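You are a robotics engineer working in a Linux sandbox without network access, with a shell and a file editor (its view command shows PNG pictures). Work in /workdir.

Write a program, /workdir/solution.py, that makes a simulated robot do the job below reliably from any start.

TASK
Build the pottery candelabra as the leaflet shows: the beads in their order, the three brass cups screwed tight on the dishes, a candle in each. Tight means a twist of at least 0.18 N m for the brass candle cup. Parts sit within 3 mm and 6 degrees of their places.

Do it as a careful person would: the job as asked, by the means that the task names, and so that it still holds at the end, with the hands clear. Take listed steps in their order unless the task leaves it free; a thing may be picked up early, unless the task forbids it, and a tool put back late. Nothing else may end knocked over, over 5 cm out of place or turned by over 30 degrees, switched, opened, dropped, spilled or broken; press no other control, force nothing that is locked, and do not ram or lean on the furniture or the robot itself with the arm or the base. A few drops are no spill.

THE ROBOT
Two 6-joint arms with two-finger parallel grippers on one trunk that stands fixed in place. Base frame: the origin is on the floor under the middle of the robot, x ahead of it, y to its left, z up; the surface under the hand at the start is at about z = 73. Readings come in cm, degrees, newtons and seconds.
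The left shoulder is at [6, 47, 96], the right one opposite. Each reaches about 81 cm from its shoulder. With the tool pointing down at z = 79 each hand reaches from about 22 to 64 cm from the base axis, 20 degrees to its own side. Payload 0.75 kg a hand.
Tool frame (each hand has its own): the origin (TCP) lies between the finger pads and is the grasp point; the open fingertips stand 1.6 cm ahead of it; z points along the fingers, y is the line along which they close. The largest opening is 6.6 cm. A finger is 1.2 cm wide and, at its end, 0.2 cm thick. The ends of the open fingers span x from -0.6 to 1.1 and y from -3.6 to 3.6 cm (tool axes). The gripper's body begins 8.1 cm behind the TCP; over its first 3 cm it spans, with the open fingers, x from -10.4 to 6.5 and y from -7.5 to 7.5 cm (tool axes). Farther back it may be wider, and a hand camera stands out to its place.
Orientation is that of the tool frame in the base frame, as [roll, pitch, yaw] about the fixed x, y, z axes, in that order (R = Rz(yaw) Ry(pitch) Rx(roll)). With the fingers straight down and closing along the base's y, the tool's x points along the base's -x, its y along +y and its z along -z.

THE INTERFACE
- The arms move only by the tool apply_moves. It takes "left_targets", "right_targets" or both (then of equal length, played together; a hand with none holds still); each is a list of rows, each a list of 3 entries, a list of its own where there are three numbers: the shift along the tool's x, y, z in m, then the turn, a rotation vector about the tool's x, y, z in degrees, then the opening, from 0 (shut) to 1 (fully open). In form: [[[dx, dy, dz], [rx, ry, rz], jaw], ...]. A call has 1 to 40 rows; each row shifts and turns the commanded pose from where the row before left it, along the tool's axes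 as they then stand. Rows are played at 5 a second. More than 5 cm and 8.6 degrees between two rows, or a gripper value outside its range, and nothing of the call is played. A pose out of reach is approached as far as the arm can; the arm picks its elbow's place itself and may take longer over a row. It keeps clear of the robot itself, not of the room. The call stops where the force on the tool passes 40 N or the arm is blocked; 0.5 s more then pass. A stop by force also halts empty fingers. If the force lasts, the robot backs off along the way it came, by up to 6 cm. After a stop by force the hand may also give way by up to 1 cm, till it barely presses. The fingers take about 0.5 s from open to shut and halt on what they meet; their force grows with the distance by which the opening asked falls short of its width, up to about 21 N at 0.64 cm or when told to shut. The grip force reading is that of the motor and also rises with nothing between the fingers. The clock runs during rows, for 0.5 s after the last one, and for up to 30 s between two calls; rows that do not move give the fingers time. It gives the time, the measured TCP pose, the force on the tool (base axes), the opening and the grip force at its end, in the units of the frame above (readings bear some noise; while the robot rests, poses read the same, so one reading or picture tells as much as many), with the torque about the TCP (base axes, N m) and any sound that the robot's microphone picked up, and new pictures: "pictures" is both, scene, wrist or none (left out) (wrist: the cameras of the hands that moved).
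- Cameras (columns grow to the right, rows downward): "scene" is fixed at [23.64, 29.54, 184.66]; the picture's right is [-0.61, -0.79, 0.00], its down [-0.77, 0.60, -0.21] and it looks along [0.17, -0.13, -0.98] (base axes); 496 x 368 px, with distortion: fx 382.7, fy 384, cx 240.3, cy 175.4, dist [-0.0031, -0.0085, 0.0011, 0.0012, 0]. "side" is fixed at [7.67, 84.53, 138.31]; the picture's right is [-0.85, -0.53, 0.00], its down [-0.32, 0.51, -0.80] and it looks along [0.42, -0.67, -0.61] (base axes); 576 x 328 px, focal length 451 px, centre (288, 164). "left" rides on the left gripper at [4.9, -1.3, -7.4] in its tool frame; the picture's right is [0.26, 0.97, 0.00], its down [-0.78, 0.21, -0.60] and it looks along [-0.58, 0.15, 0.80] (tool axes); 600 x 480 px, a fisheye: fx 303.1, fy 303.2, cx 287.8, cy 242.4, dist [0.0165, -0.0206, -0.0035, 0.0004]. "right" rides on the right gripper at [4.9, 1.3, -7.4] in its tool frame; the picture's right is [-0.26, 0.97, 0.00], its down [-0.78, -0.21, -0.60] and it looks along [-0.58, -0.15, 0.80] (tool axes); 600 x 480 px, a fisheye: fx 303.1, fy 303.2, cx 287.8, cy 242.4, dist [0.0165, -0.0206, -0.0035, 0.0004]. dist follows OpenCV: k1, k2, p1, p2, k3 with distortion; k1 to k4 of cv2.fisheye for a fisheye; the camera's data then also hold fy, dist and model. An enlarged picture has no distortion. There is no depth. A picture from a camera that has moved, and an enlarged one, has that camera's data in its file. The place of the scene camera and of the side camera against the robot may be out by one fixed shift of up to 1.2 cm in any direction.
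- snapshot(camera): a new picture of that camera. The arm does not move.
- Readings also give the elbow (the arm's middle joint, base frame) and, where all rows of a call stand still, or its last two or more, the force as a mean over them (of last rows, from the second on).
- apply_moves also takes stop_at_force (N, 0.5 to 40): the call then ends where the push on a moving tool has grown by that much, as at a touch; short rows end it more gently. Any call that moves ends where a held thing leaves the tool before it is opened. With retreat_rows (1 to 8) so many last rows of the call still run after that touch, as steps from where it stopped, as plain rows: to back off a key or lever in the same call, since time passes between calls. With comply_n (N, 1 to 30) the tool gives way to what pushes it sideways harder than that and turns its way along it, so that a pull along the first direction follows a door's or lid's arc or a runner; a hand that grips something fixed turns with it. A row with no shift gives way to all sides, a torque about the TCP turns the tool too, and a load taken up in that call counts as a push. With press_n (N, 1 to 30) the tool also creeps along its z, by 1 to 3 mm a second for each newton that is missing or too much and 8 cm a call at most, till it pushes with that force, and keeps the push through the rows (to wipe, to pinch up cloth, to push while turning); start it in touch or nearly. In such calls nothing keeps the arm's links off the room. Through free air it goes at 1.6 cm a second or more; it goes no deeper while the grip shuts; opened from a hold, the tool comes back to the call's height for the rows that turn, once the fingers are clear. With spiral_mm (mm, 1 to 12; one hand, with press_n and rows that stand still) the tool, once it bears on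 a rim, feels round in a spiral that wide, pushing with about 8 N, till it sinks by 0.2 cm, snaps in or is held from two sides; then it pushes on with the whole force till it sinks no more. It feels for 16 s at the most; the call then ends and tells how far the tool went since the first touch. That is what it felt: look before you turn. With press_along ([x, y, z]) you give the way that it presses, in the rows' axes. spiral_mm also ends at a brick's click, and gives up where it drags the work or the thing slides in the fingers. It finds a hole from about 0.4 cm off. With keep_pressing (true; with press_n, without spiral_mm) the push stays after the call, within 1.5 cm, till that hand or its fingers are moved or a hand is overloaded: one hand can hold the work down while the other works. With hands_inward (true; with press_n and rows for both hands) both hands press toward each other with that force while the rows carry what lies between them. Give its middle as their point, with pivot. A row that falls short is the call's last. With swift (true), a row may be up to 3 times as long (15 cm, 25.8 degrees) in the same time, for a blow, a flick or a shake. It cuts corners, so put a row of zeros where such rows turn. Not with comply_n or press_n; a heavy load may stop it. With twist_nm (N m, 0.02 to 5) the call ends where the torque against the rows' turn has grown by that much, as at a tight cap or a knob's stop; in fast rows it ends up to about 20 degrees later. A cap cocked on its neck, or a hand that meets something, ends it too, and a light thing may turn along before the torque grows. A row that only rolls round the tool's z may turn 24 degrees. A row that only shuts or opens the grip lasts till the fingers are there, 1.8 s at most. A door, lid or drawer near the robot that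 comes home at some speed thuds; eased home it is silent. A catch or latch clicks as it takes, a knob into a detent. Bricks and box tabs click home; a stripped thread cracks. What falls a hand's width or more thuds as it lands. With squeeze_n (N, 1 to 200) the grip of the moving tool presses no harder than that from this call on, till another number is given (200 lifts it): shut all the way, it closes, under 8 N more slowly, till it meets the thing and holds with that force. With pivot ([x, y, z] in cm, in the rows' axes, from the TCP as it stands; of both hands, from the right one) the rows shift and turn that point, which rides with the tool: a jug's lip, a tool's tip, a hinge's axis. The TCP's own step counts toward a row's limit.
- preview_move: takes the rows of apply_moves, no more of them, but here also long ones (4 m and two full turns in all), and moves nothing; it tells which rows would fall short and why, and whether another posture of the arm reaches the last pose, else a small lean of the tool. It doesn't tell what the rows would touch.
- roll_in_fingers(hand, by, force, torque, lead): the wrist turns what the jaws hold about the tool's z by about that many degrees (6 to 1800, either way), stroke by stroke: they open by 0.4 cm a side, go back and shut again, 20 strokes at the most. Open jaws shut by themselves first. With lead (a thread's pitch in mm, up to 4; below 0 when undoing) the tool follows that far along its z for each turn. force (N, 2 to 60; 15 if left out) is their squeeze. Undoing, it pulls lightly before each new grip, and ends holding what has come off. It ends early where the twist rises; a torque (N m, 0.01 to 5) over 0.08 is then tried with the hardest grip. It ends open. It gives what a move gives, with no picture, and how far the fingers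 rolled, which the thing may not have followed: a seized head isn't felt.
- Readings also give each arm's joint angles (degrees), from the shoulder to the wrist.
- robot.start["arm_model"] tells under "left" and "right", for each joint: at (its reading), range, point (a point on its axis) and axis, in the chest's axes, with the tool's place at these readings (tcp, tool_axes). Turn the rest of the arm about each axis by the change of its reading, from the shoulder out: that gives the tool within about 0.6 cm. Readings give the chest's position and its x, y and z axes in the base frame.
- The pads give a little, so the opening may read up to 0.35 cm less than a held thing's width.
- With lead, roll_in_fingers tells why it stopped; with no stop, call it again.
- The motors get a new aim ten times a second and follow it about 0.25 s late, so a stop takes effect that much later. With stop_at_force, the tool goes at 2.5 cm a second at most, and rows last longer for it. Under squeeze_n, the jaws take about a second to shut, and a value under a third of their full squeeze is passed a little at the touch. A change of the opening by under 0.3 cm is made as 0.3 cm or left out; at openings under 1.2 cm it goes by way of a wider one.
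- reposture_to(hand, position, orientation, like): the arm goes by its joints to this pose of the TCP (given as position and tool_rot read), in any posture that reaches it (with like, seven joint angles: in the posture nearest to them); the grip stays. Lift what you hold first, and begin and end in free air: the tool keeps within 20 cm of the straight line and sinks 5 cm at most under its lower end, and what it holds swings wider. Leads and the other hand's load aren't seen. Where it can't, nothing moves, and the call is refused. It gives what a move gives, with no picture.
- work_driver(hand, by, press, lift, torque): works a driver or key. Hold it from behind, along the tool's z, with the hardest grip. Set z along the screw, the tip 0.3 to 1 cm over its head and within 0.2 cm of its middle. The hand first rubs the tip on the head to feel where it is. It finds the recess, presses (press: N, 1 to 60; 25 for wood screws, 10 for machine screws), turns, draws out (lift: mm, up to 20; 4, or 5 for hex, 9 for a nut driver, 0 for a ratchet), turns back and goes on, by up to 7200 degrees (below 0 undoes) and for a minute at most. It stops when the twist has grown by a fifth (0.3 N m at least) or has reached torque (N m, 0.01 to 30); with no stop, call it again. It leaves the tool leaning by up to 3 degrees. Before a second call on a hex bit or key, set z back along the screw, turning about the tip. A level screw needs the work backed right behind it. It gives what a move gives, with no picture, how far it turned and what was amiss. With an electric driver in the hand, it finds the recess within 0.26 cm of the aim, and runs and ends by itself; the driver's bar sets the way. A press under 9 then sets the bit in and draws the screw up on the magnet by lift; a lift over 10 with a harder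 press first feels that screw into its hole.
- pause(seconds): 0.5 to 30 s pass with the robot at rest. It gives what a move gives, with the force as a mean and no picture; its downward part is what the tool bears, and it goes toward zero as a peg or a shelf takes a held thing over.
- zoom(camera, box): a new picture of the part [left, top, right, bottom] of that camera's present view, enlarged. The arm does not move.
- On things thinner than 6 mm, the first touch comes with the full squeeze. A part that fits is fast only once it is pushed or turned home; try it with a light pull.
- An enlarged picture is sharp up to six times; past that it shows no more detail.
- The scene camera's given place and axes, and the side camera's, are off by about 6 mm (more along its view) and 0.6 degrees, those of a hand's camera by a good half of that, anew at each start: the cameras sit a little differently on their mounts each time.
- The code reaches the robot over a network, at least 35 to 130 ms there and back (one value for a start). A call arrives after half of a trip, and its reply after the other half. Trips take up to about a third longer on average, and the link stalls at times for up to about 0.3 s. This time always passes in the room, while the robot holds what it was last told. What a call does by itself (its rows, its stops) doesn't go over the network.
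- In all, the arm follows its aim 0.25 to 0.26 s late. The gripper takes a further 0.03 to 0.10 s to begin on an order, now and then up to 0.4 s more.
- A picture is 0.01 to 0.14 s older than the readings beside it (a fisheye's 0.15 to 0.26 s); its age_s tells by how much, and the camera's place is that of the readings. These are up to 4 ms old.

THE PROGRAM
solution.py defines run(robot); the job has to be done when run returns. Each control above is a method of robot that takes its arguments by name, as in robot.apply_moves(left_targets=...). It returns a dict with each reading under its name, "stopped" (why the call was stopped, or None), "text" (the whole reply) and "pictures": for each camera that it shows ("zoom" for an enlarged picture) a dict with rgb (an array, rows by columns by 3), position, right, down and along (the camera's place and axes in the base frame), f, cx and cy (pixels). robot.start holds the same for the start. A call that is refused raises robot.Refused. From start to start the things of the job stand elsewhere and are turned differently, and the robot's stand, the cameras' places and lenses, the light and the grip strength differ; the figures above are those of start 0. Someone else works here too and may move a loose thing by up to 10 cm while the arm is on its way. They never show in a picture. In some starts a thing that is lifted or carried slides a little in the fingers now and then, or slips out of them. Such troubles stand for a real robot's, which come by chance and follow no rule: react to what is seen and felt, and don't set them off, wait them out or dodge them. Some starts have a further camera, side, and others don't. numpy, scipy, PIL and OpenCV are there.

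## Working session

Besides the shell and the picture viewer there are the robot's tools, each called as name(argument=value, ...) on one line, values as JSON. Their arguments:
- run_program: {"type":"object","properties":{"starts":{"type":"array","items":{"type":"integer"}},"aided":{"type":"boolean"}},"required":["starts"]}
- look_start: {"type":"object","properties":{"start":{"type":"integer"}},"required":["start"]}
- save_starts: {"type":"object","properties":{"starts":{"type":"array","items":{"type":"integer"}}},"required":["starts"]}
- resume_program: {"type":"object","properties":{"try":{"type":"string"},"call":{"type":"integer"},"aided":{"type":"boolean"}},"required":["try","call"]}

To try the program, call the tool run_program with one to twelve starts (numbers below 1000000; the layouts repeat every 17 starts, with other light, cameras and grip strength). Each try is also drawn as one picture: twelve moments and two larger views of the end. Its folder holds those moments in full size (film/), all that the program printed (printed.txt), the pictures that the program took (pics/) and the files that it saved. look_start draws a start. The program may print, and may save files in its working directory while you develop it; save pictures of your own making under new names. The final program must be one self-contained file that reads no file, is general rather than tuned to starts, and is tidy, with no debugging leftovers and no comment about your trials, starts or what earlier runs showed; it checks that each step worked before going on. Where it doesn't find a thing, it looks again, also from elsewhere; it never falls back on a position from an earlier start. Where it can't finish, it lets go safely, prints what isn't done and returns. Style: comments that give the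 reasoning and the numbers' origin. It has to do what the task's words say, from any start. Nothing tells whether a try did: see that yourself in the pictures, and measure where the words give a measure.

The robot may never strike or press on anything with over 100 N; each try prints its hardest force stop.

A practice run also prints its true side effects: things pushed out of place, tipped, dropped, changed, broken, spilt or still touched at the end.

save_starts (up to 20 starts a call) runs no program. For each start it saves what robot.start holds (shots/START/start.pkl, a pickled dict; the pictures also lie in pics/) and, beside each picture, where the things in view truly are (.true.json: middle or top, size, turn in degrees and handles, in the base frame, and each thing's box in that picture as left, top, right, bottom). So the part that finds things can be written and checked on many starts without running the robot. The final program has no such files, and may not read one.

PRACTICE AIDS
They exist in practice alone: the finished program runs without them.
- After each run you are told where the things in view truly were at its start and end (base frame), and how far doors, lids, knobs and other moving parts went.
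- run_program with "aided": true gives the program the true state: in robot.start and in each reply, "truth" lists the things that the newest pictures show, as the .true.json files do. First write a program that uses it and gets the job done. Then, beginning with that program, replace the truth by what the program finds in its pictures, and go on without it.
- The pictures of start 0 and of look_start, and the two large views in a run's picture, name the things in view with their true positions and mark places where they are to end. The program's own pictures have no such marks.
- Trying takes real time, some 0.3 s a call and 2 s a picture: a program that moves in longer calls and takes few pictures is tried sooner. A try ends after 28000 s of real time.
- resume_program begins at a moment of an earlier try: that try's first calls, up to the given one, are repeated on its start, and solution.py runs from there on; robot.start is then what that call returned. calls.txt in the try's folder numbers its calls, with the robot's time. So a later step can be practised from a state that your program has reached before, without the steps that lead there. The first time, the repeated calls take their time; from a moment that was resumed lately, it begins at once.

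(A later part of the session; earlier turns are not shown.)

```bash
cd /workdir && awk '/===== put a cup on rod 1/,0' runs/017_start2/debug.txt | grep -v "  follow\|sight \|in hand\|settle\|near \|at grasp\|checkpoint" | cut -c1-150
```

```text
[270 564s] ===== put a cup on rod 1
[270 564s] grasp left cup [53.29 25.76 75.29] cost 5.5 lean 0 [24.17 47.55 73.43 -0.   59.02  0.  ]
[271 572s] locate cup 0.76 len 37 [53.89 26.19 75.24] [ 0.6   0.43 -0.06] axis [-0.02 -0.    1.  ] [0.76 0.74 0.51 0.48 0.47 0.46]
[271 572s] grasp left cup [53.89 26.19 75.24] cost 5.6 lean 0 [23.67 47.59 73.49 -0.58 57.85  0.5 ]
[274 578s] gap 2.73 23.4
[275 580s] mount cost 10.4 lean 1 [50.3  31.51 83.69 -1.81 65.9   1.5 ]
[278 588s] above [0.01 0.01 0.46]
[279 590s] entered [-0.05  0.03 -0.49]
[280 595s] stroke 0.05014514533561649 q6 139.4 [36.9  10.67 85.78] [0.6, 0.2, 6.3] 2.73
[284 601s] top cup 0.74 len 31 [-0.07  0.05  0.29] tilt 0.6
[286 604s] gap 2.73 23.3
[288 611s] stroke 0.06944239716144966 q6 139.1 [36.68 10.68 85.84] [-0.3, 2.0, 0.9] 2.73
[292 617s] top cup 0.74 len 34 [-0.02  0.08  0.24] tilt 0.5
[295 620s] gap 2.73 23.2
[297 627s] stroke 0.0491807629305941 q6 139.4 [36.78 10.65 85.84] [-1.3, 2.2, 3.0] 2.73
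[301 633s] top cup 0.74 len 34 [-0.04  0.07  0.11] tilt 0.5
[304 637s] gap 2.73 23.3
[306 643s] stopped stopped in row 22 (left hand): the torque grew by the amount asked; the commanded pose is now the measured one
[306 643s] stroke -0.17966276565647685 q6 105.8 [36.69 10.64 85.77] [0.5, -0.6, 1.8] 2.73
[307 644s]   step 0.18042140044818986 q6 107.6 [36.69 10.64 85.77] [-0.1, -0.8, 1.1] 2.73
[308 645s]   step 0.24028274152904538 q6 110.7 [36.67 10.63 85.77] [-0.1, 0.1, 1.5] 2.73
[309 646s]   step 0.2107248215340209 q6 113.5 [36.64 10.63 85.77] [0.0, 1.0, -0.2] 2.73
[310 647s]   step 0.27028794995832345 q6 116.4 [36.65 10.64 85.77] [-0.4, 0.5, 0.2] 2.73
[311 648s]   step 0.29020865694363635 q6 119.6 [36.65 10.64 85.78] [-1.0, 0.6, 0.7] 2.73
[312 648s]   step 0.25974736035056684 q6 122.5 [36.68 10.65 85.77] [-1.3, 0.1, 1.0] 2.73
[313 649s]   step 0.27016999263766506 q6 125.9 [36.68 10.65 85.78] [-1.6, -0.6, -0.4] 2.73
[314 650s]   step 0.20079617340840195 q6 128.8 [36.73 10.66 85.78] [0.4, -0.3, 0.2] 2.73
[315 651s]   step 0.24028080401409177 q6 131.9 [36.71 10.66 85.77] [-0.9, 0.1, 0.7] 2.73
[316 652s]   step 0.2500492835634265 q6 134.9 [36.71 10.66 85.77] [0.4, -0.3, 0.6] 2.73
[317 653s]   step 0.2600368480565433 q6 137.7 [36.71 10.66 85.77] [0.4, -0.5, 0.5] 2.73
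[318 654s]   step 0.23978354798687454 q6 140.8 [36.7  10.66 85.77] [0.6, -0.4, 1.4] 2.71
[322 660s] top cup 0.75 len 35 [-0.03  0.07  0.04] tilt 0.5
[328 666s] gap 2.73 23.0
[330 668s] stopped stopped in row 2 (left hand): the torque grew by the amount asked; the commanded pose is now the measured one
[330 668s] stroke -0.20945442604262005 q6 -137.1 [36.7  10.74 85.34] [0.5, -1.0, 0.1] 2.71
[331 669s]   step 0.25164387254575454 q6 -135.4 [36.69 10.71 85.34] [0.2, 0.3, -0.4] 2.71
[332 670s]   step 0.27058738489935297 q6 -132.4 [36.71 10.71 85.34] [0.2, 0.0, -0.1] 2.73
[333 670s]   step 0.29174288806587456 q6 -129.6 [36.7  10.71 85.35] [-0.7, -0.8, -3.6] 2.73
[334 671s]   step 0.2606207856606932 q6 -126.7 [36.69 10.73 85.35] [-1.1, 0.2, -2.8] 2.73
[335 672s]   step 0.2395691720570055 q6 -123.4 [36.74 10.76 85.35] [-0.4, -0.3, -0.5] 2.73
[336 673s]   step 0.3109427585211657 q6 -120.6 [36.73 10.83 85.35] [-1.5, 1.5, -2.3] 2.75
[339 678s] top cup 0.78 len 37 [-0.03  0.04  0.16] tilt 0.9
[339 678s] ===== put a cup on rod 3
[339 678s] grasp right cup [ 27.39 -26.26  74.57] cost 6.5 lean 0 [ 44.11  19.87 132.26   0.    27.87  -0.  ]
[342 688s] locate cup 0.78 len 36 [ 27.97 -26.3   74.67] [ 0.58 -0.04  0.1 ] axis [-0.02 -0.    1.  ] [0.78 0.7  0.52 0.48 0.48 0.44]
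[342 688s] grasp right cup [ 27.97 -26.3   74.67] cost 5.6 lean 0 [ 43.8   19.67 132.32  -1.66  26.89   1.99]
[346 695s] gap 2.71 22.9
[347 697s] mount cost 3.4 lean 1 [58.35 26.88 93.26  0.22 57.39 -0.21]
[350 706s] above [-0.02  0.09  0.47]
[351 708s] entered [-0.1   0.07 -0.47]
[352 716s] stroke 0.07927323300918367 q6 139.2 [29.91 -8.39 85.3 ] [-1.3, -1.1, 8.0] 2.73
[356 722s] top cup 0.70 len 32 [-0.08  0.02  0.28] tilt 1.4
[358 727s] gap 2.73 23.1
[360 736s] stroke 0.06500592645484962 q6 138.7 [29.93 -8.37 85.02] [-0.7, -1.6, 5.6] 2.73
[364 742s] top cup 0.69 len 32 [-0.08  0.01  0.18] tilt 1.3
[367 746s] gap 2.73 22.7
[369 752s] stroke 0.05449933340830525 q6 139.6 [29.92 -8.34 85.19] [-0.4, -2.1, 4.6] 2.73
[373 758s] top cup 0.68 len 32 [-0.08  0.02  0.08] tilt 1.4
[379 765s] gap 2.73 23.0
[381 775s] stopped stopped in row 22 (right hand): the torque grew by the amount asked; the commanded pose is now the measured one
[381 775s] stroke -0.1718269481887449 q6 109.5 [29.94 -8.37 84.66] [-0.5, 1.7, -0.2] 2.73
[382 776s]   step 0.2292018729706086 q6 111.3 [29.94 -8.37 84.66] [-0.4, -0.2, -2.0] 2.73
[383 777s]   step 0.25836521143927416 q6 114.0 [29.94 -8.37 84.66] [1.0, -0.5, 2.9] 2.73
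[384 778s]   step 0.2285444617970542 q6 116.9 [29.95 -8.38 84.65] [0.7, 0.6, 2.1] 2.73
[385 778s]   step 0.32975416016774844 q6 120.0 [29.95 -8.38 84.64] [-0.4, 0.5, 2.0] 2.73
[388 783s] top cup 0.72 len 36 [-0.09 -0.04  0.07] tilt 2.5
[388 783s] ===== put a cup on rod 2
[388 783s] grasp right cup [ 40.73 -49.1   74.61] cost 5.7 lean 0 [ -3.46  25.11 121.07   0.    33.82   9.99]
[389 788s] locate cup 0.75 len 38 [ 40.73 -48.46  74.61] [ 0.    0.64 -0.  ] axis [-0.01  0.02  1.  ] [0.75 0.71 0.48 0.47 0.47 0.47]
[389 788s] grasp right cup [ 40.73 -48.46  74.61] cost 5.7 lean 0 [ -1.64  24.84 121.66  -2.31  32.92  12.68]
[394 796s] gap 2.73 23.2
[395 798s] mount cost 1.6 lean 0 [60.65 43.12 57.84 -0.49 76.65  0.28]
[396 800s] stopped stopped in row 7 (right hand): the held thing left the tool; the commanded pose is now the measured one
[396 800s] TROUBLE stopped in row 7 (right hand): the held thing left the tool
[409 807s] base in map 0.77 69
[409 807s] survey [34.71  1.5  74.83] ['cup 42 -48 0.82', 'candle 56 -18 0.81', 'candle 46 33 0.80', 'candle 70 9 0.79']
[409 807s] grasp right cup [ 41.9  -48.09  74.44] cost 7.4 lean 0 [ -1.77  26.64 118.45   0.    34.91  29.96]
[410 815s] offset [-0.99 -0.16  0.38] base [33.72  1.34 75.21] [   2.92   -0.21 -109.99]
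[410 815s] grasp right cup [ 41.89 -48.06  74.44] cost 6.2 lean 0 [ -1.73  26.62 118.5    0.    34.88  49.94]
[411 824s] locate cup 0.76 len 23 [ 41.98 -47.33  74.75] [0.08 0.73 0.31] axis [ 0.07 -0.16 -0.98] [0.76 0.74 0.53 0.44 0.43 0.41]
[411 824s] grasp right cup [ 41.98 -47.33  74.75] cost 37.3 lean 135 [  5.36  51.68  79.63 -10.06  90.91   3.25]
[412 829s] locate cup 0.72 len 36 [ 42.08 -47.16  74.58] [ 0.11  0.17 -0.17] axis [0.02 0.02 1.  ] [0.72 0.64 0.53 0.48 0.48 0.47]
[412 829s] grasp right cup [ 42.08 -47.16  74.58] cost 7.2 lean 0 [  0.52  27.06 117.13  -2.2   36.91  12.54]
[413 833s] locate cup 0.77 len 38 [ 41.87 -47.16  74.61] [-0.21 -0.01  0.03] axis [-0.01  0.02  1.  ] [0.77 0.7  0.45 0.44 0.44 0.43]
[413 833s] grasp right cup [ 41.87 -47.16  74.61] cost 6.1 lean 0 [  0.56  26.17 118.88  -2.47  34.62  12.84]
[417 840s] gap 2.73 23.1
[418 842s] mount cost 4.8 lean 1 [60.97 43.61 57.35 -1.29 77.4  20.81]
[425 856s] above [ 0.08 -0.08  0.32]
[426 858s] entered [-0.23 -0.03 -0.01]
[429 864s] above [0.08 0.02 0.43]
[430 866s] entered [-0.03  0.09 -0.17]
[435 874s] above [-0.03  0.01  0.13]
[436 875s] entered [-0.11  0.01 -0.37]
[437 881s] stroke 0.08566760912291013 q6 139.8 [32.63  0.84 88.2 ] [-0.2, 1.8, 4.5] 2.73
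[441 887s] top cup 0.72 len 35 [-0.12  0.08  0.35] tilt 1.4
[443 891s] gap 2.73 23.3
[445 900s] stroke 0.0535471419580329 q6 139.0 [32.89  0.5  88.23] [-0.6, -2.1, 6.8] 2.73
[449 907s] top cup 0.67 len 32 [-0.06  0.06  0.19] tilt 0.9
[455 913s] gap 2.73 23.4
[457 919s] stroke 0.05121281455804827 q6 139.7 [32.88  0.42 87.65] [-0.2, -0.6, 1.6] 2.73
[461 926s] top cup 0.69 len 28 [-0.08 -0.01  0.1 ] tilt 1.1
[467 932s] gap 2.73 22.6
[469 938s] stopped stopped in row 23 (right hand): the torque grew by the amount asked; the commanded pose is now the measured one
[469 938s] stroke -0.23061164088614414 q6 116.8 [32.61  0.62 88.52] [0.2, 0.7, 0.2] 2.73
[470 938s]   step 0.15041975731822804 q6 118.3 [32.61  0.62 88.52] [-0.9, -2.0, -0.3] 2.73
[471 939s]   step 0.1901922915858157 q6 121.5 [32.62  0.62 88.52] [-0.2, -1.9, 1.0] 2.73
[472 940s]   step 0.22003528332726013 q6 124.3 [32.62  0.62 88.52] [0.2, -0.5, 0.5] 2.73
[473 941s]   step 0.22920352419901038 q6 127.4 [32.64  0.61 88.52] [0.4, -0.4, -0.2] 2.71
[474 942s]   step 0.26984110791728977 q6 130.2 [32.64  0.61 88.52] [-0.2, 0.0, -0.6] 2.71
[475 943s]   step 0.260165986619921 q6 133.2 [32.64  0.61 88.52] [-1.4, -1.9, 0.4] 2.69
[476 944s]   step 0.3194305599853347 q6 135.9 [32.64  0.6  88.52] [-1.6, -2.3, -0.1] 2.69
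[479 948s] top cup 0.71 len 37 [-0.06 -0.02  0.04] tilt 3.1
[479 948s] ===== put a candle on rod 1
[479 948s] grasp left candle [69.54 10.   77.24] cost -6.7 lean 50 [30.2  64.17 47.03  0.   18.8  -0.  ]
[482 961s] locate candle 0.81 len 22 [68.59  9.21 77.18] [-0.95 -0.79 -0.06] axis [ 0.01 -0.01  1.  ] [0.81 0.55 0.53 0.53 0.49 0.49]
[482 961s] grasp left candle [68.59  9.21 77.18] cost -7.6 lean 50 [31.11 63.3  48.62 -0.04 18.64  0.03]
[486 967s] gap 1.85 23.0
[487 969s] mount cost 0.9 lean 51 [  33.71   42.     69.14   42.1    94.02 -123.92]
[490 979s] above [ 0.   -0.03  0.27]
[491 980s] entered [-0.12  0.11 -0.58]
[492 981s] down [-0.07  0.04 -1.66] -1.88
[495 986s] top candle 0.68 len 23 [-0.02 -0.05  0.27] tilt 0.7
[495 986s] ===== put a candle on rod 3
[495 986s] grasp left candle [44.77 33.25 77.24] cost 0.3 lean 20 [ 19.5   19.11 122.24   0.    18.65   0.  ]
[496 994s] locate candle 0.94 len 24 [45.19 32.78 77.31] [ 0.42 -0.47  0.08] axis [-0.  0.  1.] [0.94 0.94 0.44 0.42 0.41 0.4 ]
[496 994s] grasp left candle [45.19 32.78 77.31] cost 0.3 lean 20 [ 19.97  19.61 121.19  -0.3   18.95   0.3 ]
[499 1000s] gap 1.87 23.1
[500 1002s] mount cost 0.2 lean 20 [68.45 40.1  62.27 -3.32 57.4   1.9 ]
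[503 1009s] above [-0.    0.05  0.41]
[504 1011s] entered [-0.    0.11 -0.58]
[505 1012s] down [ 0.06  0.3  -1.74] -1.88
[508 1017s] top candle 0.78 len 24 [-0.   -0.01  0.17] tilt 0.2
[508 1017s] ===== put a candle on rod 2
[508 1017s] grasp right candle [ 55.25 -17.99  77.31] cost 1.0 lean 30 [30.49 38.05 89.79 -0.   22.16  0.  ]
[511 1026s] locate candle 0.85 len 25 [ 55.38 -17.08  77.27] [ 0.12  0.91 -0.05] axis [0.01 0.01 1.  ] [0.85 0.85 0.53 0.47 0.45 0.36]
[511 1026s] grasp right candle [ 55.38 -17.08  77.27] cost 0.0 lean 30 [31.26 39.15 87.49 -0.31 23.88  0.27]
[517 1034s] gap 1.87 23.3
[518 1036s] mount cost 0.0 lean 30 [61.41 20.52 93.72 -2.18 33.96  1.56]
[521 1044s] above [0.02 0.04 0.36]
[522 1045s] entered [ 0.06  0.09 -0.57]
[523 1046s] down [-0.22  0.13 -1.57] -1.88
[526 1051s] top candle 0.68 len 25 [0.   0.01 0.38] tilt 1.1
```

```bash
cd /workdir && awk '/===== put a dish on rod 2/,0' runs/017_start26/debug.txt | grep -v "  follow\|sight \|settle\|checkpoint" | cut -c1-250 | head -40; grep -c "TROUBLE" runs/017_start*/debug.txt; grep -h entered runs/017_start*/debug.txt | awk '{printf "%s %s %s %s %s| ", $4,$5,$6,$7,$8}'
```

```text
[268 535s] ===== put a dish on rod 2
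[268 535s] grasp left dish [27.66 19.82 73.65] cost 2.1 lean 15 [ 48.06  22.55 131.96  27.02  13.06 -49.09]
[271 543s] locate dish 0.51 len 42 [29.82 20.19 73.44] [ 2.16  0.37 -0.21] axis [-0.01  0.02 -1.  ] [0.51 0.37 0.36 0.35 0.35 0.34]
[271 543s] TROUBLE no hand can get at one
[282 547s] base in map 0.66 81
[282 547s] survey [30.33  3.07 74.83] ['candle 54 41 0.88', 'cup 68 32 0.81', 'candle 60 17 0.81', 'candle 64 14 0.80', 'cup 36 -43 0.79', 'cup 48 -42 0.78', 'dish 29 19 0.74', 'candle 51 -83 0.49L', 'cup 41 -83 0.44L', 'dish 58 -84 0.44', 'candle 62
[282 547s] grasp left dish [29.35 19.47 73.65] cost 2.5 lean 15 [ 51.35  23.56 129.62 -14.01  12.47  24.96]
[283 561s] offset [ 0.31 -2.41 -0.08] base [30.64  0.66 74.75] [  -0.87   -0.53 -100.3 ]
[283 561s] grasp left dish [29.38 19.77 73.65] cost 1.6 lean 15 [ 49.35  23.27 130.28  -0.    11.45   0.  ]
[284 567s] locate dish 0.54 len 42 [29.9  20.19 73.44] [ 0.52  0.43 -0.22] axis [-0.02  0.01 -1.  ] [0.54 0.38 0.36 0.35 0.35 0.31]
[284 567s] TROUBLE no hand can get at one
[295 571s] base in map 0.66 81
[295 571s] survey [30.33  3.07 74.83] ['candle 54 41 0.89', 'candle 60 18 0.80', 'candle 64 15 0.80', 'cup 68 32 0.80', 'cup 48 -41 0.79', 'cup 36 -43 0.78', 'dish 29 20 0.73', 'candle 51 -83 0.50L', 'candle 62 -83 0.46L', 'cup 74 -83 0.43L']
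[295 571s] grasp left dish [29.38 19.77 73.65] cost 2.3 lean 15 [ 49.35  23.28 130.28   0.    11.45  -0.  ]
[296 584s] offset [ 0.31 -2.38 -0.08] base [30.64  0.69 74.75] [  -0.86   -0.47 -100.34]
[296 584s] grasp left dish [29.38 19.8  73.65] cost 1.6 lean 25 [  35.47   28.52  123.01   46.97   35.08 -124.46]
[297 589s] locate dish 0.52 len 42 [29.69 20.24 73.43] [ 0.31  0.44 -0.23] axis [-0.    0.02 -1.  ] [0.52 0.49 0.36 0.35 0.32 0.31]
[297 589s] TROUBLE no hand can get at one
[308 594s] base in map 0.66 81
[308 594s] survey [30.33  3.07 74.83] ['candle 54 41 0.88', 'cup 68 32 0.82', 'candle 60 18 0.81', 'cup 48 -41 0.80', 'candle 64 15 0.80', 'cup 36 -43 0.79', 'dish 29 20 0.74', 'candle 51 -83 0.50L', 'candle 62 -83 0.44L', 'cup 74 -82 0.43L']
[308 594s] grasp left dish [29.38 19.8  73.65] cost 2.4 lean 15 [ 52.58  23.6  129.54 -24.49  14.27  46.37]
[309 606s] offset [ 0.3 -2.4 -0.1] base [30.63  0.67 74.73] [  -0.91   -0.5  -100.37]
[309 606s] grasp left dish [29.36 19.78 73.65] cost 2.0 lean 10 [ 50.39  24.39 126.24  -5.67  19.64  16.21]
[310 612s] locate dish 0.47 len 42 [30.2  20.12 73.25] [ 0.84  0.34 -0.41] axis [-0.13  0.04 -0.99] [0.47 0.39 0.37 0.36 0.34 0.34]
[310 612s] TROUBLE the dish is not where it was seen
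[321 616s] base in map 0.66 81
[321 616s] survey [30.33  3.07 74.83] ['candle 54 41 0.89', 'candle 60 18 0.81', 'cup 68 32 0.81', 'candle 64 15 0.80', 'cup 48 -41 0.79', 'cup 36 -43 0.78', 'dish 29 20 0.74', 'candle 51 -83 0.50L', 'candle 62 -83 0.43L', 'cup 74 -83 0.41L']
[321 616s] grasp left dish [29.37 19.78 73.65] cost 11.0 lean 15 [ 49.36  23.26 130.32  -0.    11.43  -0.  ]
[322 628s] offset [ 0.29 -2.38 -0.11] base [30.63  0.69 74.72] [  -0.73   -0.56 -100.4 ]
[322 628s] grasp left dish [29.36 19.8  73.65] cost 9.7 lean 20 [ 42.72  23.68 131.67  55.06  14.41 -89.12]
[323 634s] locate dish 0.53 len 42 [29.81 20.2  73.43] [ 0.45  0.4  -0.22] axis [-0.02  0.02 -1.  ] [0.53 0.39 0.37 0.36 0.35 0.35]
[323 634s] TROUBLE no hand can get at one
[334 638s] base in map 0.66 81
[334 638s] survey [30.33  3.07 74.83] ['candle 54 41 0.89', 'candle 60 18 0.81', 'cup 68 32 0.81', 'candle 64 15 0.80', 'cup 48 -41 0.79', 'cup 36 -43 0.78', 'dish 29 20 0.73', 'candle 51 -83 0.49L', 'candle 62 -83 0.44L', 'cup 41 -83 0.44L', 'cup 74
[334 638s] grasp left dish [29.36 19.8  73.65] cost 10.6 lean 15 [ 44.64  24.01 128.6   29.97  17.16 -62.63]
[335 650s] offset [ 0.31 -2.39 -0.09] base [30.64  0.68 74.74] [  -0.89   -0.52 -100.36]
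[335 650s] grasp left dish [29.38 19.79 73.65] cost 9.9 lean 25 [  35.8    31.53  116.02   35.8    44.63 -132.04]
[336 657s] locate dish 0.53 len 42 [29.67 20.28 73.44] [ 0.3   0.49 -0.21] axis [ 0.    0.02 -1.  ] [0.53 0.48 0.37 0.34 0.32 0.31]
[336 657s] TROUBLE no hand can get at one
[347 661s] base in map 0.66 81
runs/017_start2/debug.txt:1
runs/017_start26/debug.txt:13
[-0. -0.12 -0.7 ] | [-0.11 -0.08 -0.61]  | [ 0.03 -0.03 -0.52] | [ 0.08 0.05 -0.55] | [-0.2 0.19 -0.27]  | [-0.04 0.12 -0.55]  | [ 0.07 -0.04 -0.69] | [ 0.06 -0.14 -0.65] | [ 0.02 0.05 -0.62] | [ 0.07 0.02 -0.19] | [ 0.06 -0.07 -0.59] | [-0.21 -0.12 -0.2 ] | [ 0.07 0.05 -0.59] | [-0.06 -0.08 -0.59]  | [-0.11 0.21 -0.16]  | [-0.2 0.03 -0.55]  | [-0.05 0.03 -0.49]  | [-0.1 0.07 -0.47]  | [-0.23 -0.03 -0.01]  | [-0.03 0.09 -0.17]  | [-0.11 0.01 -0.37]  | [-0.12 0.11 -0.58]  | [-0. 0.11 -0.58]  | [ 0.06 0.09 -0.57] | [-0. 0.11 -0.52]  | [ 0.06 -0.07 -0.64] | [-0.02 0.1 -0.46]  | [ 0.04 0.14 -0.44] | [-0. -0.03 -0.57]  | [-0.11 0.02 -0.71]  | [ 0. 0.15 -0.27] | [ 0.01 0.08 -0.44] | [-0. -0.11 -0.62]  | [-0.14 -0.12 -0.69]  | [ 0.13 0.09 -0.23] | [ 0.2 0.22 -0.25] | [-1.57 -1.26 -0.45]  | [ 0. -0.07 -0.62] | [ 0.03 0.07 -0.66] | 
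```

```bash
cd /workdir && ls && wc -l src/*.py && cat dev/mk.sh && cat dev/hook.py && ls runs
```

```text
__pycache__
dev
pics
runs
shots
solution.py
src
start0
v
  223 src/p1_geometry.py
  175 src/p2_outline.py
  274 src/p3_arm.py
   98 src/p4_base.py
  213 src/p5_survey.py
  129 src/p6_room.py
  252 src/p7_plan.py
  463 src/p8_job.py
 1827 total
#!/bin/bash
# mk.sh [experiment.py [state.pkl]]
cd /workdir
cat src/p*.py dev/hook.py > solution.py
[ -n "$2" ] && python -c "import sys,zlib,base64;print('STATE=%r'%base64.b64encode(zlib.compress(open('$2','rb').read())))" >> solution.py
[ -n "$1" ] && cat $1 >> solution.py
python -m py_compile solution.py
import pickle as _pickle, time as _time, os as _os
np.set_printoptions(precision=2, suppress=True, linewidth=200)
_LOG = []; _N = [0]; _T = [0.0]; _F = []
def debug(*a):
    if not _F: _F.append(open('debug.txt', 'w') if _os.environ.get('DEVOUT') is None else __import__('sys').stdout)
    print('[%d %.0fs]' % (_N[0], _T[0]), *a, file=_F[0], flush=True)
def overlay(view, *fits):
    im = view.rgb[..., ::-1].copy(); im[view.mask > 0] = im[view.mask > 0] * 0.6 + 30
    for f in fits:
        for q, g in zip(getattr(f, 'pixels', []), getattr(f, 'found', [])):
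            cv2.circle(im, (int(q[0] * 16), int(q[1] * 16)), 11, (0, 255, 0) if g > .35 else (255, 0, 255), -1, cv2.LINE_AA, 4)
    return im
def show(tag, view, *fits):
    if _os.environ.get('DEVOUT') is None: cv2.imwrite('ov_%04d_%s.jpg' % (_N[0], tag), overlay(view, *fits), [1, 92])
def show_survey(S, room):
    if _os.environ.get('DEVOUT') is not None: return
    im = S.colour[..., ::-1].astype(np.uint8).copy()
    for m, c in ((S.mat, (255, 255, 0)), (S.cloth, (0, 255, 255)), (S.leaflet, (255, 0, 255))): cv2.drawContours(im, cv2.findContours(m, cv2.RETR_LIST, cv2.CHAIN_APPROX_NONE)[0], -1, c, 1)
    for t in room.things:
        r, c = S.shown_at(t.p - room.shift).astype(int); cv2.putText(im, '%s %.2f' % (t.kind[:4], t.score), (int(c) - 20, int(r) - 12), 0, .4, (255, 255, 255), 1, cv2.LINE_AA); cv2.circle(im, (int(c), int(r)), 2, (0, 255, 0), -1)
    cv2.imwrite('ov_%04d_survey.jpg' % _N[0], im, [1, 92])
class Log:
    def __init__(s, robot): s.r = robot; s.start = robot.start; s.Refused = robot.Refused; s.f = open('calls.pkl', 'wb'); _pickle.dump(dict(call='start', args={}, reply=s.strip(robot.start)), s.f)
    def strip(s, r):
        d = {a: b for a, b in r.items() if a != 'pictures'}
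        d['pictures'] = {c: {a: b for a, b in p.items() if a != 'rgb'} for c, p in r.get('pictures', {}).items()}
        for c, p in r.get('pictures', {}).items():
            fn = 'im_%04d_%s.png' % (_N[0], c); cv2.imwrite(fn, p['rgb'][..., ::-1]); d['pictures'][c]['file'] = fn
        return d
    def __getattr__(s, name):
        f = getattr(s.r, name)
        def g(**k):
            t = _time.time(); r = f(**k); _N[0] += 1; _T[0] = r.get('time_s', _T[0])
            _pickle.dump(dict(call=name, args=k, reply=s.strip(r), wall=_time.time() - t), s.f); s.f.flush()
            return r
        return g
import io as _io, base64 as _b64, zlib as _zlib
class _P(_pickle.Pickler):
    def persistent_id(s, o):
        if isinstance(o, Log): return ('robot', 0)
        if isinstance(o, type) and globals().get(o.__name__) is o: return ('class', o.__name__)
        if isinstance(o, Turned):
            for k, v in SHAPES.items():
                if v is o: return ('shape', k)
        if isinstance(o, (View, Fit)): return ('none', 0)
        if isinstance(o, np.ndarray) and o.nbytes > 1e6: return ('maps', np.packbits(o < 0))
def _maps(k):
    class S: pass
    S.mat, S.cloth, S.leaflet = np.moveaxis(np.unpackbits(k).reshape(MAP_SIZE + (3,)), -1, 0)
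    return Room(S, [], None).maps
def checkpoint(state):
    with open('state_%04d.pkl' % _N[0], 'wb') as f: _P(f).dump(state)
    debug('checkpoint')
def restore(blob, robot):
    class U(_pickle.Unpickler):
        def persistent_load(s, i): return {'robot': lambda k: robot, 'class': lambda k: globals()[k], 'shape': lambda k: SHAPES[k], 'none': lambda k: None, 'maps': _maps}[i[0]](i[1])
    return U(_io.BytesIO(_zlib.decompress(_b64.b64decode(blob)))).load()
002_start0
003_start0
004_start0
005_start17
005_start22
005_start26
005_start29
005_start30
005_start32
006_start13
007_start1
007_start14
007_start16
009_start0
009_start1
010_start6
010_start9
011_start6
011_start9
012_start9
013_start26
014_start26
015_start26
016_start2
017_start2
017_start26
```

```bash
cd /workdir && cat src/p1_*.py src/p2_*.py
```

```text
"""Build the pottery candelabra: thread the beads and dishes, screw on the cups, set the candles.

Lengths are in cm and angles in degrees.  A pose is a pair (position, rotation matrix).
"""
import cv2
import numpy as np

UP = np.array([0.0, 0.0, 1.0])


class Trouble(Exception):
    """A step did not work; the message says which."""


# ------------------------------------------------------------------------------------ geometry

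def unit(v):
    v = np.asarray(v, float)
    return v / np.maximum(np.linalg.norm(v, axis=-1, keepdims=True), 1e-12)


def norm(v):
    return np.linalg.norm(v, axis=-1)


def angle(a, b):
    return np.degrees(np.arccos(np.clip((unit(a) * unit(b)).sum(-1), -1, 1)))


def turn(vector):
    """Rotation matrix of a rotation vector."""
    return cv2.Rodrigues(np.radians(np.array(vector, float)))[0]


def turn_vector(R):
    """Rotation vector of a rotation matrix, exact for small angles too."""
    skew = np.array([R[2, 1] - R[1, 2], R[0, 2] - R[2, 0], R[1, 0] - R[0, 1]]) / 2
    return unit(skew) * np.degrees(np.arctan2(norm(skew), (np.trace(R) - 1) / 2))


def about(axis, degrees):
    """Rotation matrices about the x (0), y (1) or z (2) axis, for one angle or many."""
    a = np.radians(degrees)
    i, j = (axis + 1) % 3, (axis + 2) % 3
    R = np.zeros(np.shape(a) + (3, 3))
    R[..., axis, axis] = 1
    R[..., i, i] = R[..., j, j] = np.cos(a)
    R[..., j, i], R[..., i, j] = np.sin(a), -np.sin(a)
    return R


def frame(z):
    """Some rotation matrix whose third column lies along z."""
    z = unit(z)
    y = unit(np.cross(z, np.eye(3)[np.abs(z).argmin()]))
    return np.c_[np.cross(y, z), y, z]


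def swing(a, b):
    """The shortest rotation that takes direction a to direction b."""
    return turn(unit(np.cross(a, b)) * angle(a, b))


def across(v, axis):
    """The part of v at right angles to the unit vector axis."""
    return v - (v @ axis) * axis


# -------------------------------------------------------------------------------------- shapes

CIRCLE = about(2, np.arange(64) * 360 / 64)[:, :, 0]


def silhouette(cloud, eye, axis=None):
    """The points of a convex cloud that form its outline as seen from eye."""
    X = (cloud - eye) @ frame(cloud.mean(0) - eye if axis is None else axis)
    flat = (1000 * X[:, :2] / np.maximum(X[:, 2:], 0.05)).astype(np.float32)
    return cloud[cv2.convexHull(flat, returnPoints=False)[:, 0]]


def resample(loop, step):
    """Evenly spaced points on a closed loop, and the loop's direction at each."""
    closed = np.vstack([loop, loop[:1]])
    way = np.r_[0, np.cumsum(norm(np.diff(closed, axis=0)))]
    s = np.arange(step / 2, way[-1], step)

    def at(t):
        return np.stack([np.interp(t % way[-1], way, closed[:, k]) for k in range(3)], -1)
    return at(s), unit(at(s + 0.3 * step) - at(s - 0.3 * step))


class Convex:
    """A convex body, given by its corners, of which only the silhouette is used."""

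    def __init__(self, cloud, axis=None):
        self.cloud, self.axis = np.array(cloud, float), axis

    def loops(self, eye):
        return [silhouette(self.cloud, eye, self.axis)]

    def hides(self, points, eye):
        return np.zeros(len(points), bool)


class Turned:
    """A body of revolution about z: its outer profile upward and its inner one downward, as
    (radius, z), and the sharp rings that show as edges in a picture."""

    def __init__(self, outer, inner, rings):
        outer = np.array(outer, float)
        self.radius, self.half = outer[:, 0].max(), np.abs(outer[:, 1]).max()
        self.outer = outer
        self.cloud = np.vstack([CIRCLE * r + UP * z for r, z in outer])
        self.rings = [CIRCLE * r + UP * z for r, z in rings]
        # The cross-section as a picture of 0.01 cm cells, to look up what is solid.
        self.section = np.zeros((int(self.half * 200) + 3, int(self.radius * 100) + 3), np.uint8)
        polygon = (np.vstack([outer, inner]) + [0, self.half + 0.01]) * 100
        cv2.fillPoly(self.section, [np.round(polygon).astype(np.int32)], 1)

    def loops(self, eye):
        return [silhouette(self.cloud, eye)] + self.rings

    def hides(self, points, eye):
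        """Which points have this body between them and the eye."""
        d = unit(eye - points)
        a = np.maximum((d[:, :2] ** 2).sum(1), 1e-9)
        nearest = -(points[:, :2] * d[:, :2]).sum(1) / a
        chord = nearest ** 2 - ((points[:, :2] ** 2).sum(1) - self.radius ** 2) / a
        root = np.sqrt(np.maximum(chord, 0))
        ends = (np.array([[-self.half], [self.half]]) - points[:, 2]) / (d[:, 2] + 1e-9)
        first = np.maximum(np.maximum(nearest - root, ends.min(0)), 0.06)
        last = np.minimum(np.minimum(nearest + root, ends.max(0)), norm(eye - points))
        k = np.flatnonzero((chord > 0) & (last > first))
        t = first[k, None] + (last - first)[k, None] * np.linspace(0.02, 0.98, 20)
        X = points[k, None] + d[k, None] * t[..., None]
        row = ((X[..., 2] + self.half) * 100 + 1.5).astype(int)
        column = (norm(X[..., :2]) * 100 + 0.5).astype(int)
        hidden = np.zeros(len(points), bool)
        hidden[k] = self.section[np.clip(row, 0, self.section.shape[0] - 1),
                                 np.minimum(column, self.section.shape[1] - 1)].any(1)
        return hidden


# The sizes below were measured on enlarged pictures of the parts.  z is from a part's middle.
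BORE, CHAMFER, ROD_RADIUS = 0.47, 0.125, 0.39


def bead(radii, heights, rings=()):
    """A bead from the upper half of its profile; the lower half mirrors it."""
    upper = list(zip(radii, heights))
    top = heights[-1]
    mouth = [(BORE + CHAMFER, top), (BORE, top - CHAMFER)]
    rings = mouth + list(rings)

    def mirrored(profile):
        return [(r, -z) for r, z in profile[::-1]]
    return Turned(mirrored(upper) + upper, mouth + mirrored(mouth), rings + mirrored(rings))


QUARTER = np.linspace(0, 1, 7)
SHAPES = {
    'diamond': bead([2.1, 1.2], [0.4, 1.2], [(2.1, 0.4), (1.2, 1.2)]),
    'ball': bead(np.sqrt(1.9 ** 2 - (1.9 ** 2 - 1.1 ** 2) * QUARTER ** 2), 1.6 * QUARTER),
    'barrel': bead(1.65 - 0.47 * QUARTER ** 2, 2.5 * QUARTER, [(1.18, 2.5)]),
    'disc': bead(2.17 + 0.33 * np.cos(QUARTER * np.pi / 2),
                 0.37 + 0.33 * np.sin(QUARTER * np.pi / 2)),
    'dish': Turned([(2.3, -0.65), (2.79, -0.29), (2.9, 0.58), (2.83, 0.65)],
                   [(2.68, 0.65), (2.6, 0.61), (2.1, -0.15), (BORE, -0.15), (BORE, -0.52),
                    (BORE + CHAMFER, -0.65)],
                   [(2.6, 0.61), (2.1, -0.15), (BORE, -0.15), (BORE, -0.52), (2.3, -0.65),
                    (BORE + CHAMFER, -0.65)]),
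    'cup': Turned([(1.08, -1.48), (1.36, -1.2), (1.36, 1.48)],
                  [(1.16, 1.48), (1.04, 1.1), (1.04, -0.4), (0.4, -0.4), (0.4, -1.48)],
                  [(1.36, 1.48), (1.16, 1.48), (1.04, 1.1), (1.08, -1.48), (0.4, -1.48)]),
    'candle': Turned([(0.95, -3.4), (1.0, -3.3), (1.0, 2.65), (0.3, 3.0)],
                     [(0, 3.0), (0, -3.4)], [(1.0, 2.65)]),
}

# How much higher the next part's foot sits than this one's: cups and candles sit in a hollow.
RISE = {kind: 2 * shape.half for kind, shape in SHAPES.items()} | {'dish': 0.5, 'cup': 1.08}

# The base's own frame: the origin is at the middle rod's foot and x points to the round end.
PLATE_THICKNESS, PLATE_HALF_WIDTH = 1.83, 4.38
ROD_X = (-10.0, 0.0, 10.0)
ROD_LENGTH = (8.35, 10.95, 8.35)


def plate():
    """The base's plate: one end is a half circle, the other has rounded corners."""
    w, corner = PLATE_HALF_WIDTH, 2.15
    arcs = ((14.29 - w, 0, w, -90, 90, 13), (corner - 14.18, w - corner, corner, 90, 180, 7),
            (corner - 14.18, corner - w, corner, 180, 270, 7))
    edge = ((0.3, 0), (0.09, -0.09), (0, -0.3), (0, 0.25 - PLATE_THICKNESS),
            (0.25, -PLATE_THICKNESS))
    return Convex(np.vstack([about(2, np.linspace(a0, a1, n))[:, :, 0] * (r - inset) + [x, y, z]
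                             for inset, z in edge for x, y, r, a0, a1, n in arcs]), -UP)


def rod(length):
    h, tip = length / 2, ROD_RADIUS - 0.09
    return Turned([(ROD_RADIUS, -h), (ROD_RADIUS, h - 0.09), (tip, h)], [(0, h), (0, -h)],
                  [(tip, h)])


def alone(shape):
    """A model is a list of (shape, offset) that move as one."""
    return [(shape, np.zeros(3))]


BARE_BASE = alone(plate()) + [(rod(h), np.array([x, 0, h / 2])) for x, h in zip(ROD_X, ROD_LENGTH)]

# Sections of a finger in the tool's frame: z, least and greatest x, and least and greatest y
# counted from half the opening.  They were measured in the hand cameras' pictures.
FINGER = ((1.66, -0.2, 0.79, 0.0, 0.19), (-2.96, -1.8, 1.73, 0.43, 2.19),
          (-4.3, -2.7, 2.9, 0.5, 2.8), (-7.0, -3.0, 3.0, 0.7, 3.0))
FULL_OPENING = 6.6


def fingers(opening, sections=FINGER):
    return [(Convex([(x, side * (opening / 2 + y), z) for z, x0, x1, y0, y1 in sections
                     for x in (x0, x1) for y in (y0, y1)]), np.zeros(3)) for side in (1, -1)]


# ---------------------------------------------------------------- fitting outlines to pictures

class View:
    """A picture together with the place of its camera (axes: right, down, along as rows)."""

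    def __init__(self, picture, eye, axes):
        self.rgb, self.eye, self.axes = picture['rgb'], eye, axes
        self.focal = np.array([picture['f'], picture.get('fy', picture['f'])])
        self.centre = np.array([picture['cx'], picture['cy']]) - 0.5   # to pixel indices
        self.fisheye = picture['dist'] if picture.get('model') == 'fisheye' else None
        self.smooth = cv2.GaussianBlur(self.rgb.astype(np.float32), (0, 0), 0.7)
        self.mask = np.zeros(self.rgb.shape[:2], np.uint8)             # 1 where nothing counts
        if self.fisheye is not None:
            self.mask += 1
            cv2.circle(self.mask, tuple(int(c) for c in self.centre), 310, 0, -1)  # lit circle
        self.gradients = None

    def project(self, points):
        X = (points - self.eye) @ self.axes.T
        if self.fisheye is None:
            return self.centre + self.focal * X[..., :2] / np.maximum(X[..., 2:], 1e-3)
        r = np.maximum(norm(X[..., :2]), 1e-9)[..., None]
        theta = np.arctan2(r, X[..., 2:])
        bend = np.polyval(np.r_[self.fisheye[::-1], 1], np.minimum(theta, 1.3) ** 2)
        return self.centre + self.focal * X[..., :2] / r * theta * bend

    def shows(self, pixels):
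        height, width = self.mask.shape
        u, v = pixels[..., 0].astype(int), pixels[..., 1].astype(int)
        inside = (u > 2) & (v > 2) & (u < width - 3) & (v < height - 3)
        return inside & (self.mask[np.clip(v, 0, height - 1), np.clip(u, 0, width - 1)] == 0)

    def region(self, model, p, R, grow=0):
        """The pixels that a model covers, as a picture of 0 and 1."""
        covered = np.zeros_like(self.mask)
        for shape, offset in model:
            loop = silhouette((shape.cloud + offset) @ R.T + p, self.eye)
            pixels = np.clip(self.project(resample(loop, 0.2)[0]), -3000, 3000)
            cv2.fillPoly(covered, [np.round(pixels).astype(np.int32)], 1)
        disc = cv2.getStructuringElement(cv2.MORPH_ELLIPSE, (2 * abs(grow) + 1,) * 2)
        return (cv2.dilate if grow > 0 else cv2.erode)(covered, disc)

    def cover(self, model, p, R, grow=4):
        """Leave out what lies behind this model."""
        self.mask |= self.region(model, p, R, grow)


def contour(model, eye, step):
    """Visible points on a model's edges, their directions, and the index of each one's shape."""
    points, tangents, owners = [], [], []
    for i, (shape, offset) in enumerate(model):
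        for j, loop in enumerate(shape.loops(eye - offset)):
            P, T = resample(loop, step)
            seen = ~shape.hides(P, eye - offset) if j else np.ones(len(P), bool)
            points.append(P[seen] + offset)
            tangents.append(T[seen])
            owners.append(np.full(seen.sum(), i))
    P, T, owner = np.vstack(points), np.vstack(tangents), np.concatenate(owners)
    seen = np.ones(len(P), bool)
    if len(model) > 1:
        for i, (shape, offset) in enumerate(model):
            seen &= ~(shape.hides(P - offset, eye - offset) & (owner != i))
    return P[seen], T[seen], owner[seen]


def nearest_edges(view, pixels, normals, reach):
    """Along each normal, the signed way to the best edge nearby and its strength (0 to 1)."""
    half = int(np.ceil(2.5 * reach)) + 2
    way = np.arange(-half, half + 1.0)
    beside = (normals[:, ::-1] * [1, -1])[:, None, None] * np.array([-1.5, 0, 1.5])[:, None]
    grid = pixels[:, None, None] + normals[:, None, None] * way[:, None, None] + beside
    grid = grid.astype(np.float32).reshape(len(pixels), -1, 2)
    colour = cv2.remap(view.smooth, grid[..., 0], grid[..., 1], cv2.INTER_LINEAR,
                       borderMode=cv2.BORDER_REPLICATE).reshape(len(pixels), -1, 3, 3).mean(2)
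    # Contrast relative to the local colour, so that light and shade count alike.
    slope = norm((colour[:, 2:] - colour[:, :-2]) / (colour.mean(1, keepdims=True) + 25))
    before, here, after = slope[:, :-2], slope[:, 1:-1], slope[:, 2:]
    peak = (here >= before) & (here > after)
    shift = way[2:-2] + peak * 0.5 * (before - after) / np.minimum(before - 2 * here + after, -1e-9)
    strength = peak * here ** 2 / (here ** 2 + 0.07 ** 2)     # grain gives well under 0.07
    best = (strength * (1 + here) * np.exp(-0.5 * (shift / reach) ** 2)).argmax(1)
    rows = np.arange(len(pixels))
    return shift[rows, best], strength[rows, best]


def belief(shift, tilt, R=np.eye(3)):
    """Inverse covariance of a pose from its spreads along and about the axes of R."""
    spreads = np.r_[np.ones(3) * shift, np.ones(3) * tilt]
    axes = np.kron(np.eye(2), R)
    return axes @ np.diag(1 / spreads ** 2) @ axes.T


class Fit:
    """The pose at which a model's edges lie on those of a picture.

    It starts at `start`, looks for edges within ever fewer pixels (`reaches`), and is held
    to the pose `expected` by the inverse covariance `weight`.  score is the share of the
    model's visible edge that was found, and info the inverse covariance that the picture gave.
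    """

    def __init__(self, view, model, start, weight, reaches=(8, 5, 3, 2, 1.5), expected=None,
                 step=0.2):
        (p, R), (p0, R0) = start, expected or start
        self.p, self.R, self.score, self.length = p, R, 0.0, 0.0
        for reach in reaches:
            P, T, owner = contour(model, (view.eye - p) @ R, step)
            X = P @ R.T + p
            pixels = view.project(X)
            seen = view.shows(pixels)
            if seen.sum() < 8:
                return
            X, T, pixels, owner = X[seen], T[seen] @ R.T, pixels[seen], owner[seen]
            motion = (view.project(X[:, None] + 0.01 * np.eye(3)) - pixels[:, None]) / 0.01
            normals = unit((T[:, None] @ motion)[:, 0])[:, ::-1] * [1, -1]
            misses, strength = nearest_edges(view, pixels, normals, reach)
            pull = (motion @ normals[..., None])[..., 0]
            J = np.c_[pull, np.radians(np.cross(X - p, pull))]
            back, change = np.r_[p0 - p, turn_vector(R0 @ R.T)], np.zeros(6)
            # An edge errs alike over some 2 cm of its length, by about a third of the reach.
            worth = step / 2 / (reach / 3) ** 2
            for scale in reach * np.array([1, 0.6, 0.4]):     # stray edges count less and less
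                trust = strength / (1 + ((misses - J @ change) / scale) ** 2) ** 2 * worth
                self.info = (J.T * trust) @ J
                change = np.linalg.solve(self.info + weight, (J.T * trust) @ misses + weight @ back)
            p, R = p + change[:3], turn(change[3:]) @ R
        self.found = strength * np.exp(-0.5 * (misses - J @ change) ** 2)
        self.p, self.R, self.owner = p, R, owner
        self.score, self.length = self.found.mean(), len(owner) * step
        self.pixels = pixels  #DEV


def search(view, model, p, R, radius, count=2, step=0.25):
    """The best few places for a model within `radius` pixels of p, at the same distance."""
    pad = 2 * 200
    if view.gradients is None:
        # For each of eight directions, how much of an edge there is at each pixel.
        image = cv2.GaussianBlur(view.smooth, (0, 0), 1.2)
        level = 4 * (cv2.GaussianBlur(view.smooth, (0, 0), 5) + 25)
        gx, gy = (cv2.Sobel(image, cv2.CV_32F, i, 1 - i) / level for i in (1, 0))
        slopes = [norm(gx * np.float32(np.cos(a)) + gy * np.float32(np.sin(a)))
                  for a in np.arange(8) * np.pi / 8]
        view.gradients = []
        for k in range(8):
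            edge = np.maximum(slopes[k] - slopes[k - 4], 0)
            edge = cv2.dilate(edge / (edge + 0.08), np.ones((3, 3)))
            edge = np.where(view.mask, np.float32(0.15), cv2.GaussianBlur(edge, (0, 0), 1.5))
            view.gradients.append(np.pad(edge, pad, constant_values=0.15))
    radius = 2 * min(int(radius) // 2, 100)
    P, T, _ = contour(model, (view.eye - p) @ R, step)
    X = P @ R.T + p
    pixels = view.project(X)
    run = view.project(X + T @ R.T * 0.01) - pixels
    bins = np.round(np.arctan2(run[:, 1], run[:, 0]) * 8 / np.pi + 4).astype(int) % 8
    near = ((pixels > -190) & (pixels < np.array(view.mask.shape[::-1]) + 190)).all(1)
    votes = np.zeros((radius + 1, radius + 1))
    for (u, v), k in zip(np.round(pixels[near]).astype(int) + pad, bins[near]):
        votes += view.gradients[k][v - radius:v + radius + 1:2, u - radius:u + radius + 1:2]
    places = []
    for _ in range(count):
        v, u = np.unravel_index(votes.argmax(), votes.shape)
        votes[max(0, v - 5):v + 6, max(0, u - 5):u + 6] = 0
        goal, place = view.project(p) + 2 * np.array([u, v]) - radius, p
        for _ in range(4):
            sideways = frame(place - view.eye)[:, :2].T
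            motion = (view.project(place + 0.01 * sideways) - view.project(place)) / 0.01
            place = place + np.linalg.solve(motion.T, goal - view.project(place)) @ sideways
            place = view.eye + unit(place - view.eye) * norm(p - view.eye)
        places.append(place)
    return places


def best(fits):
    return max(fits, key=lambda fit: fit.score)
```

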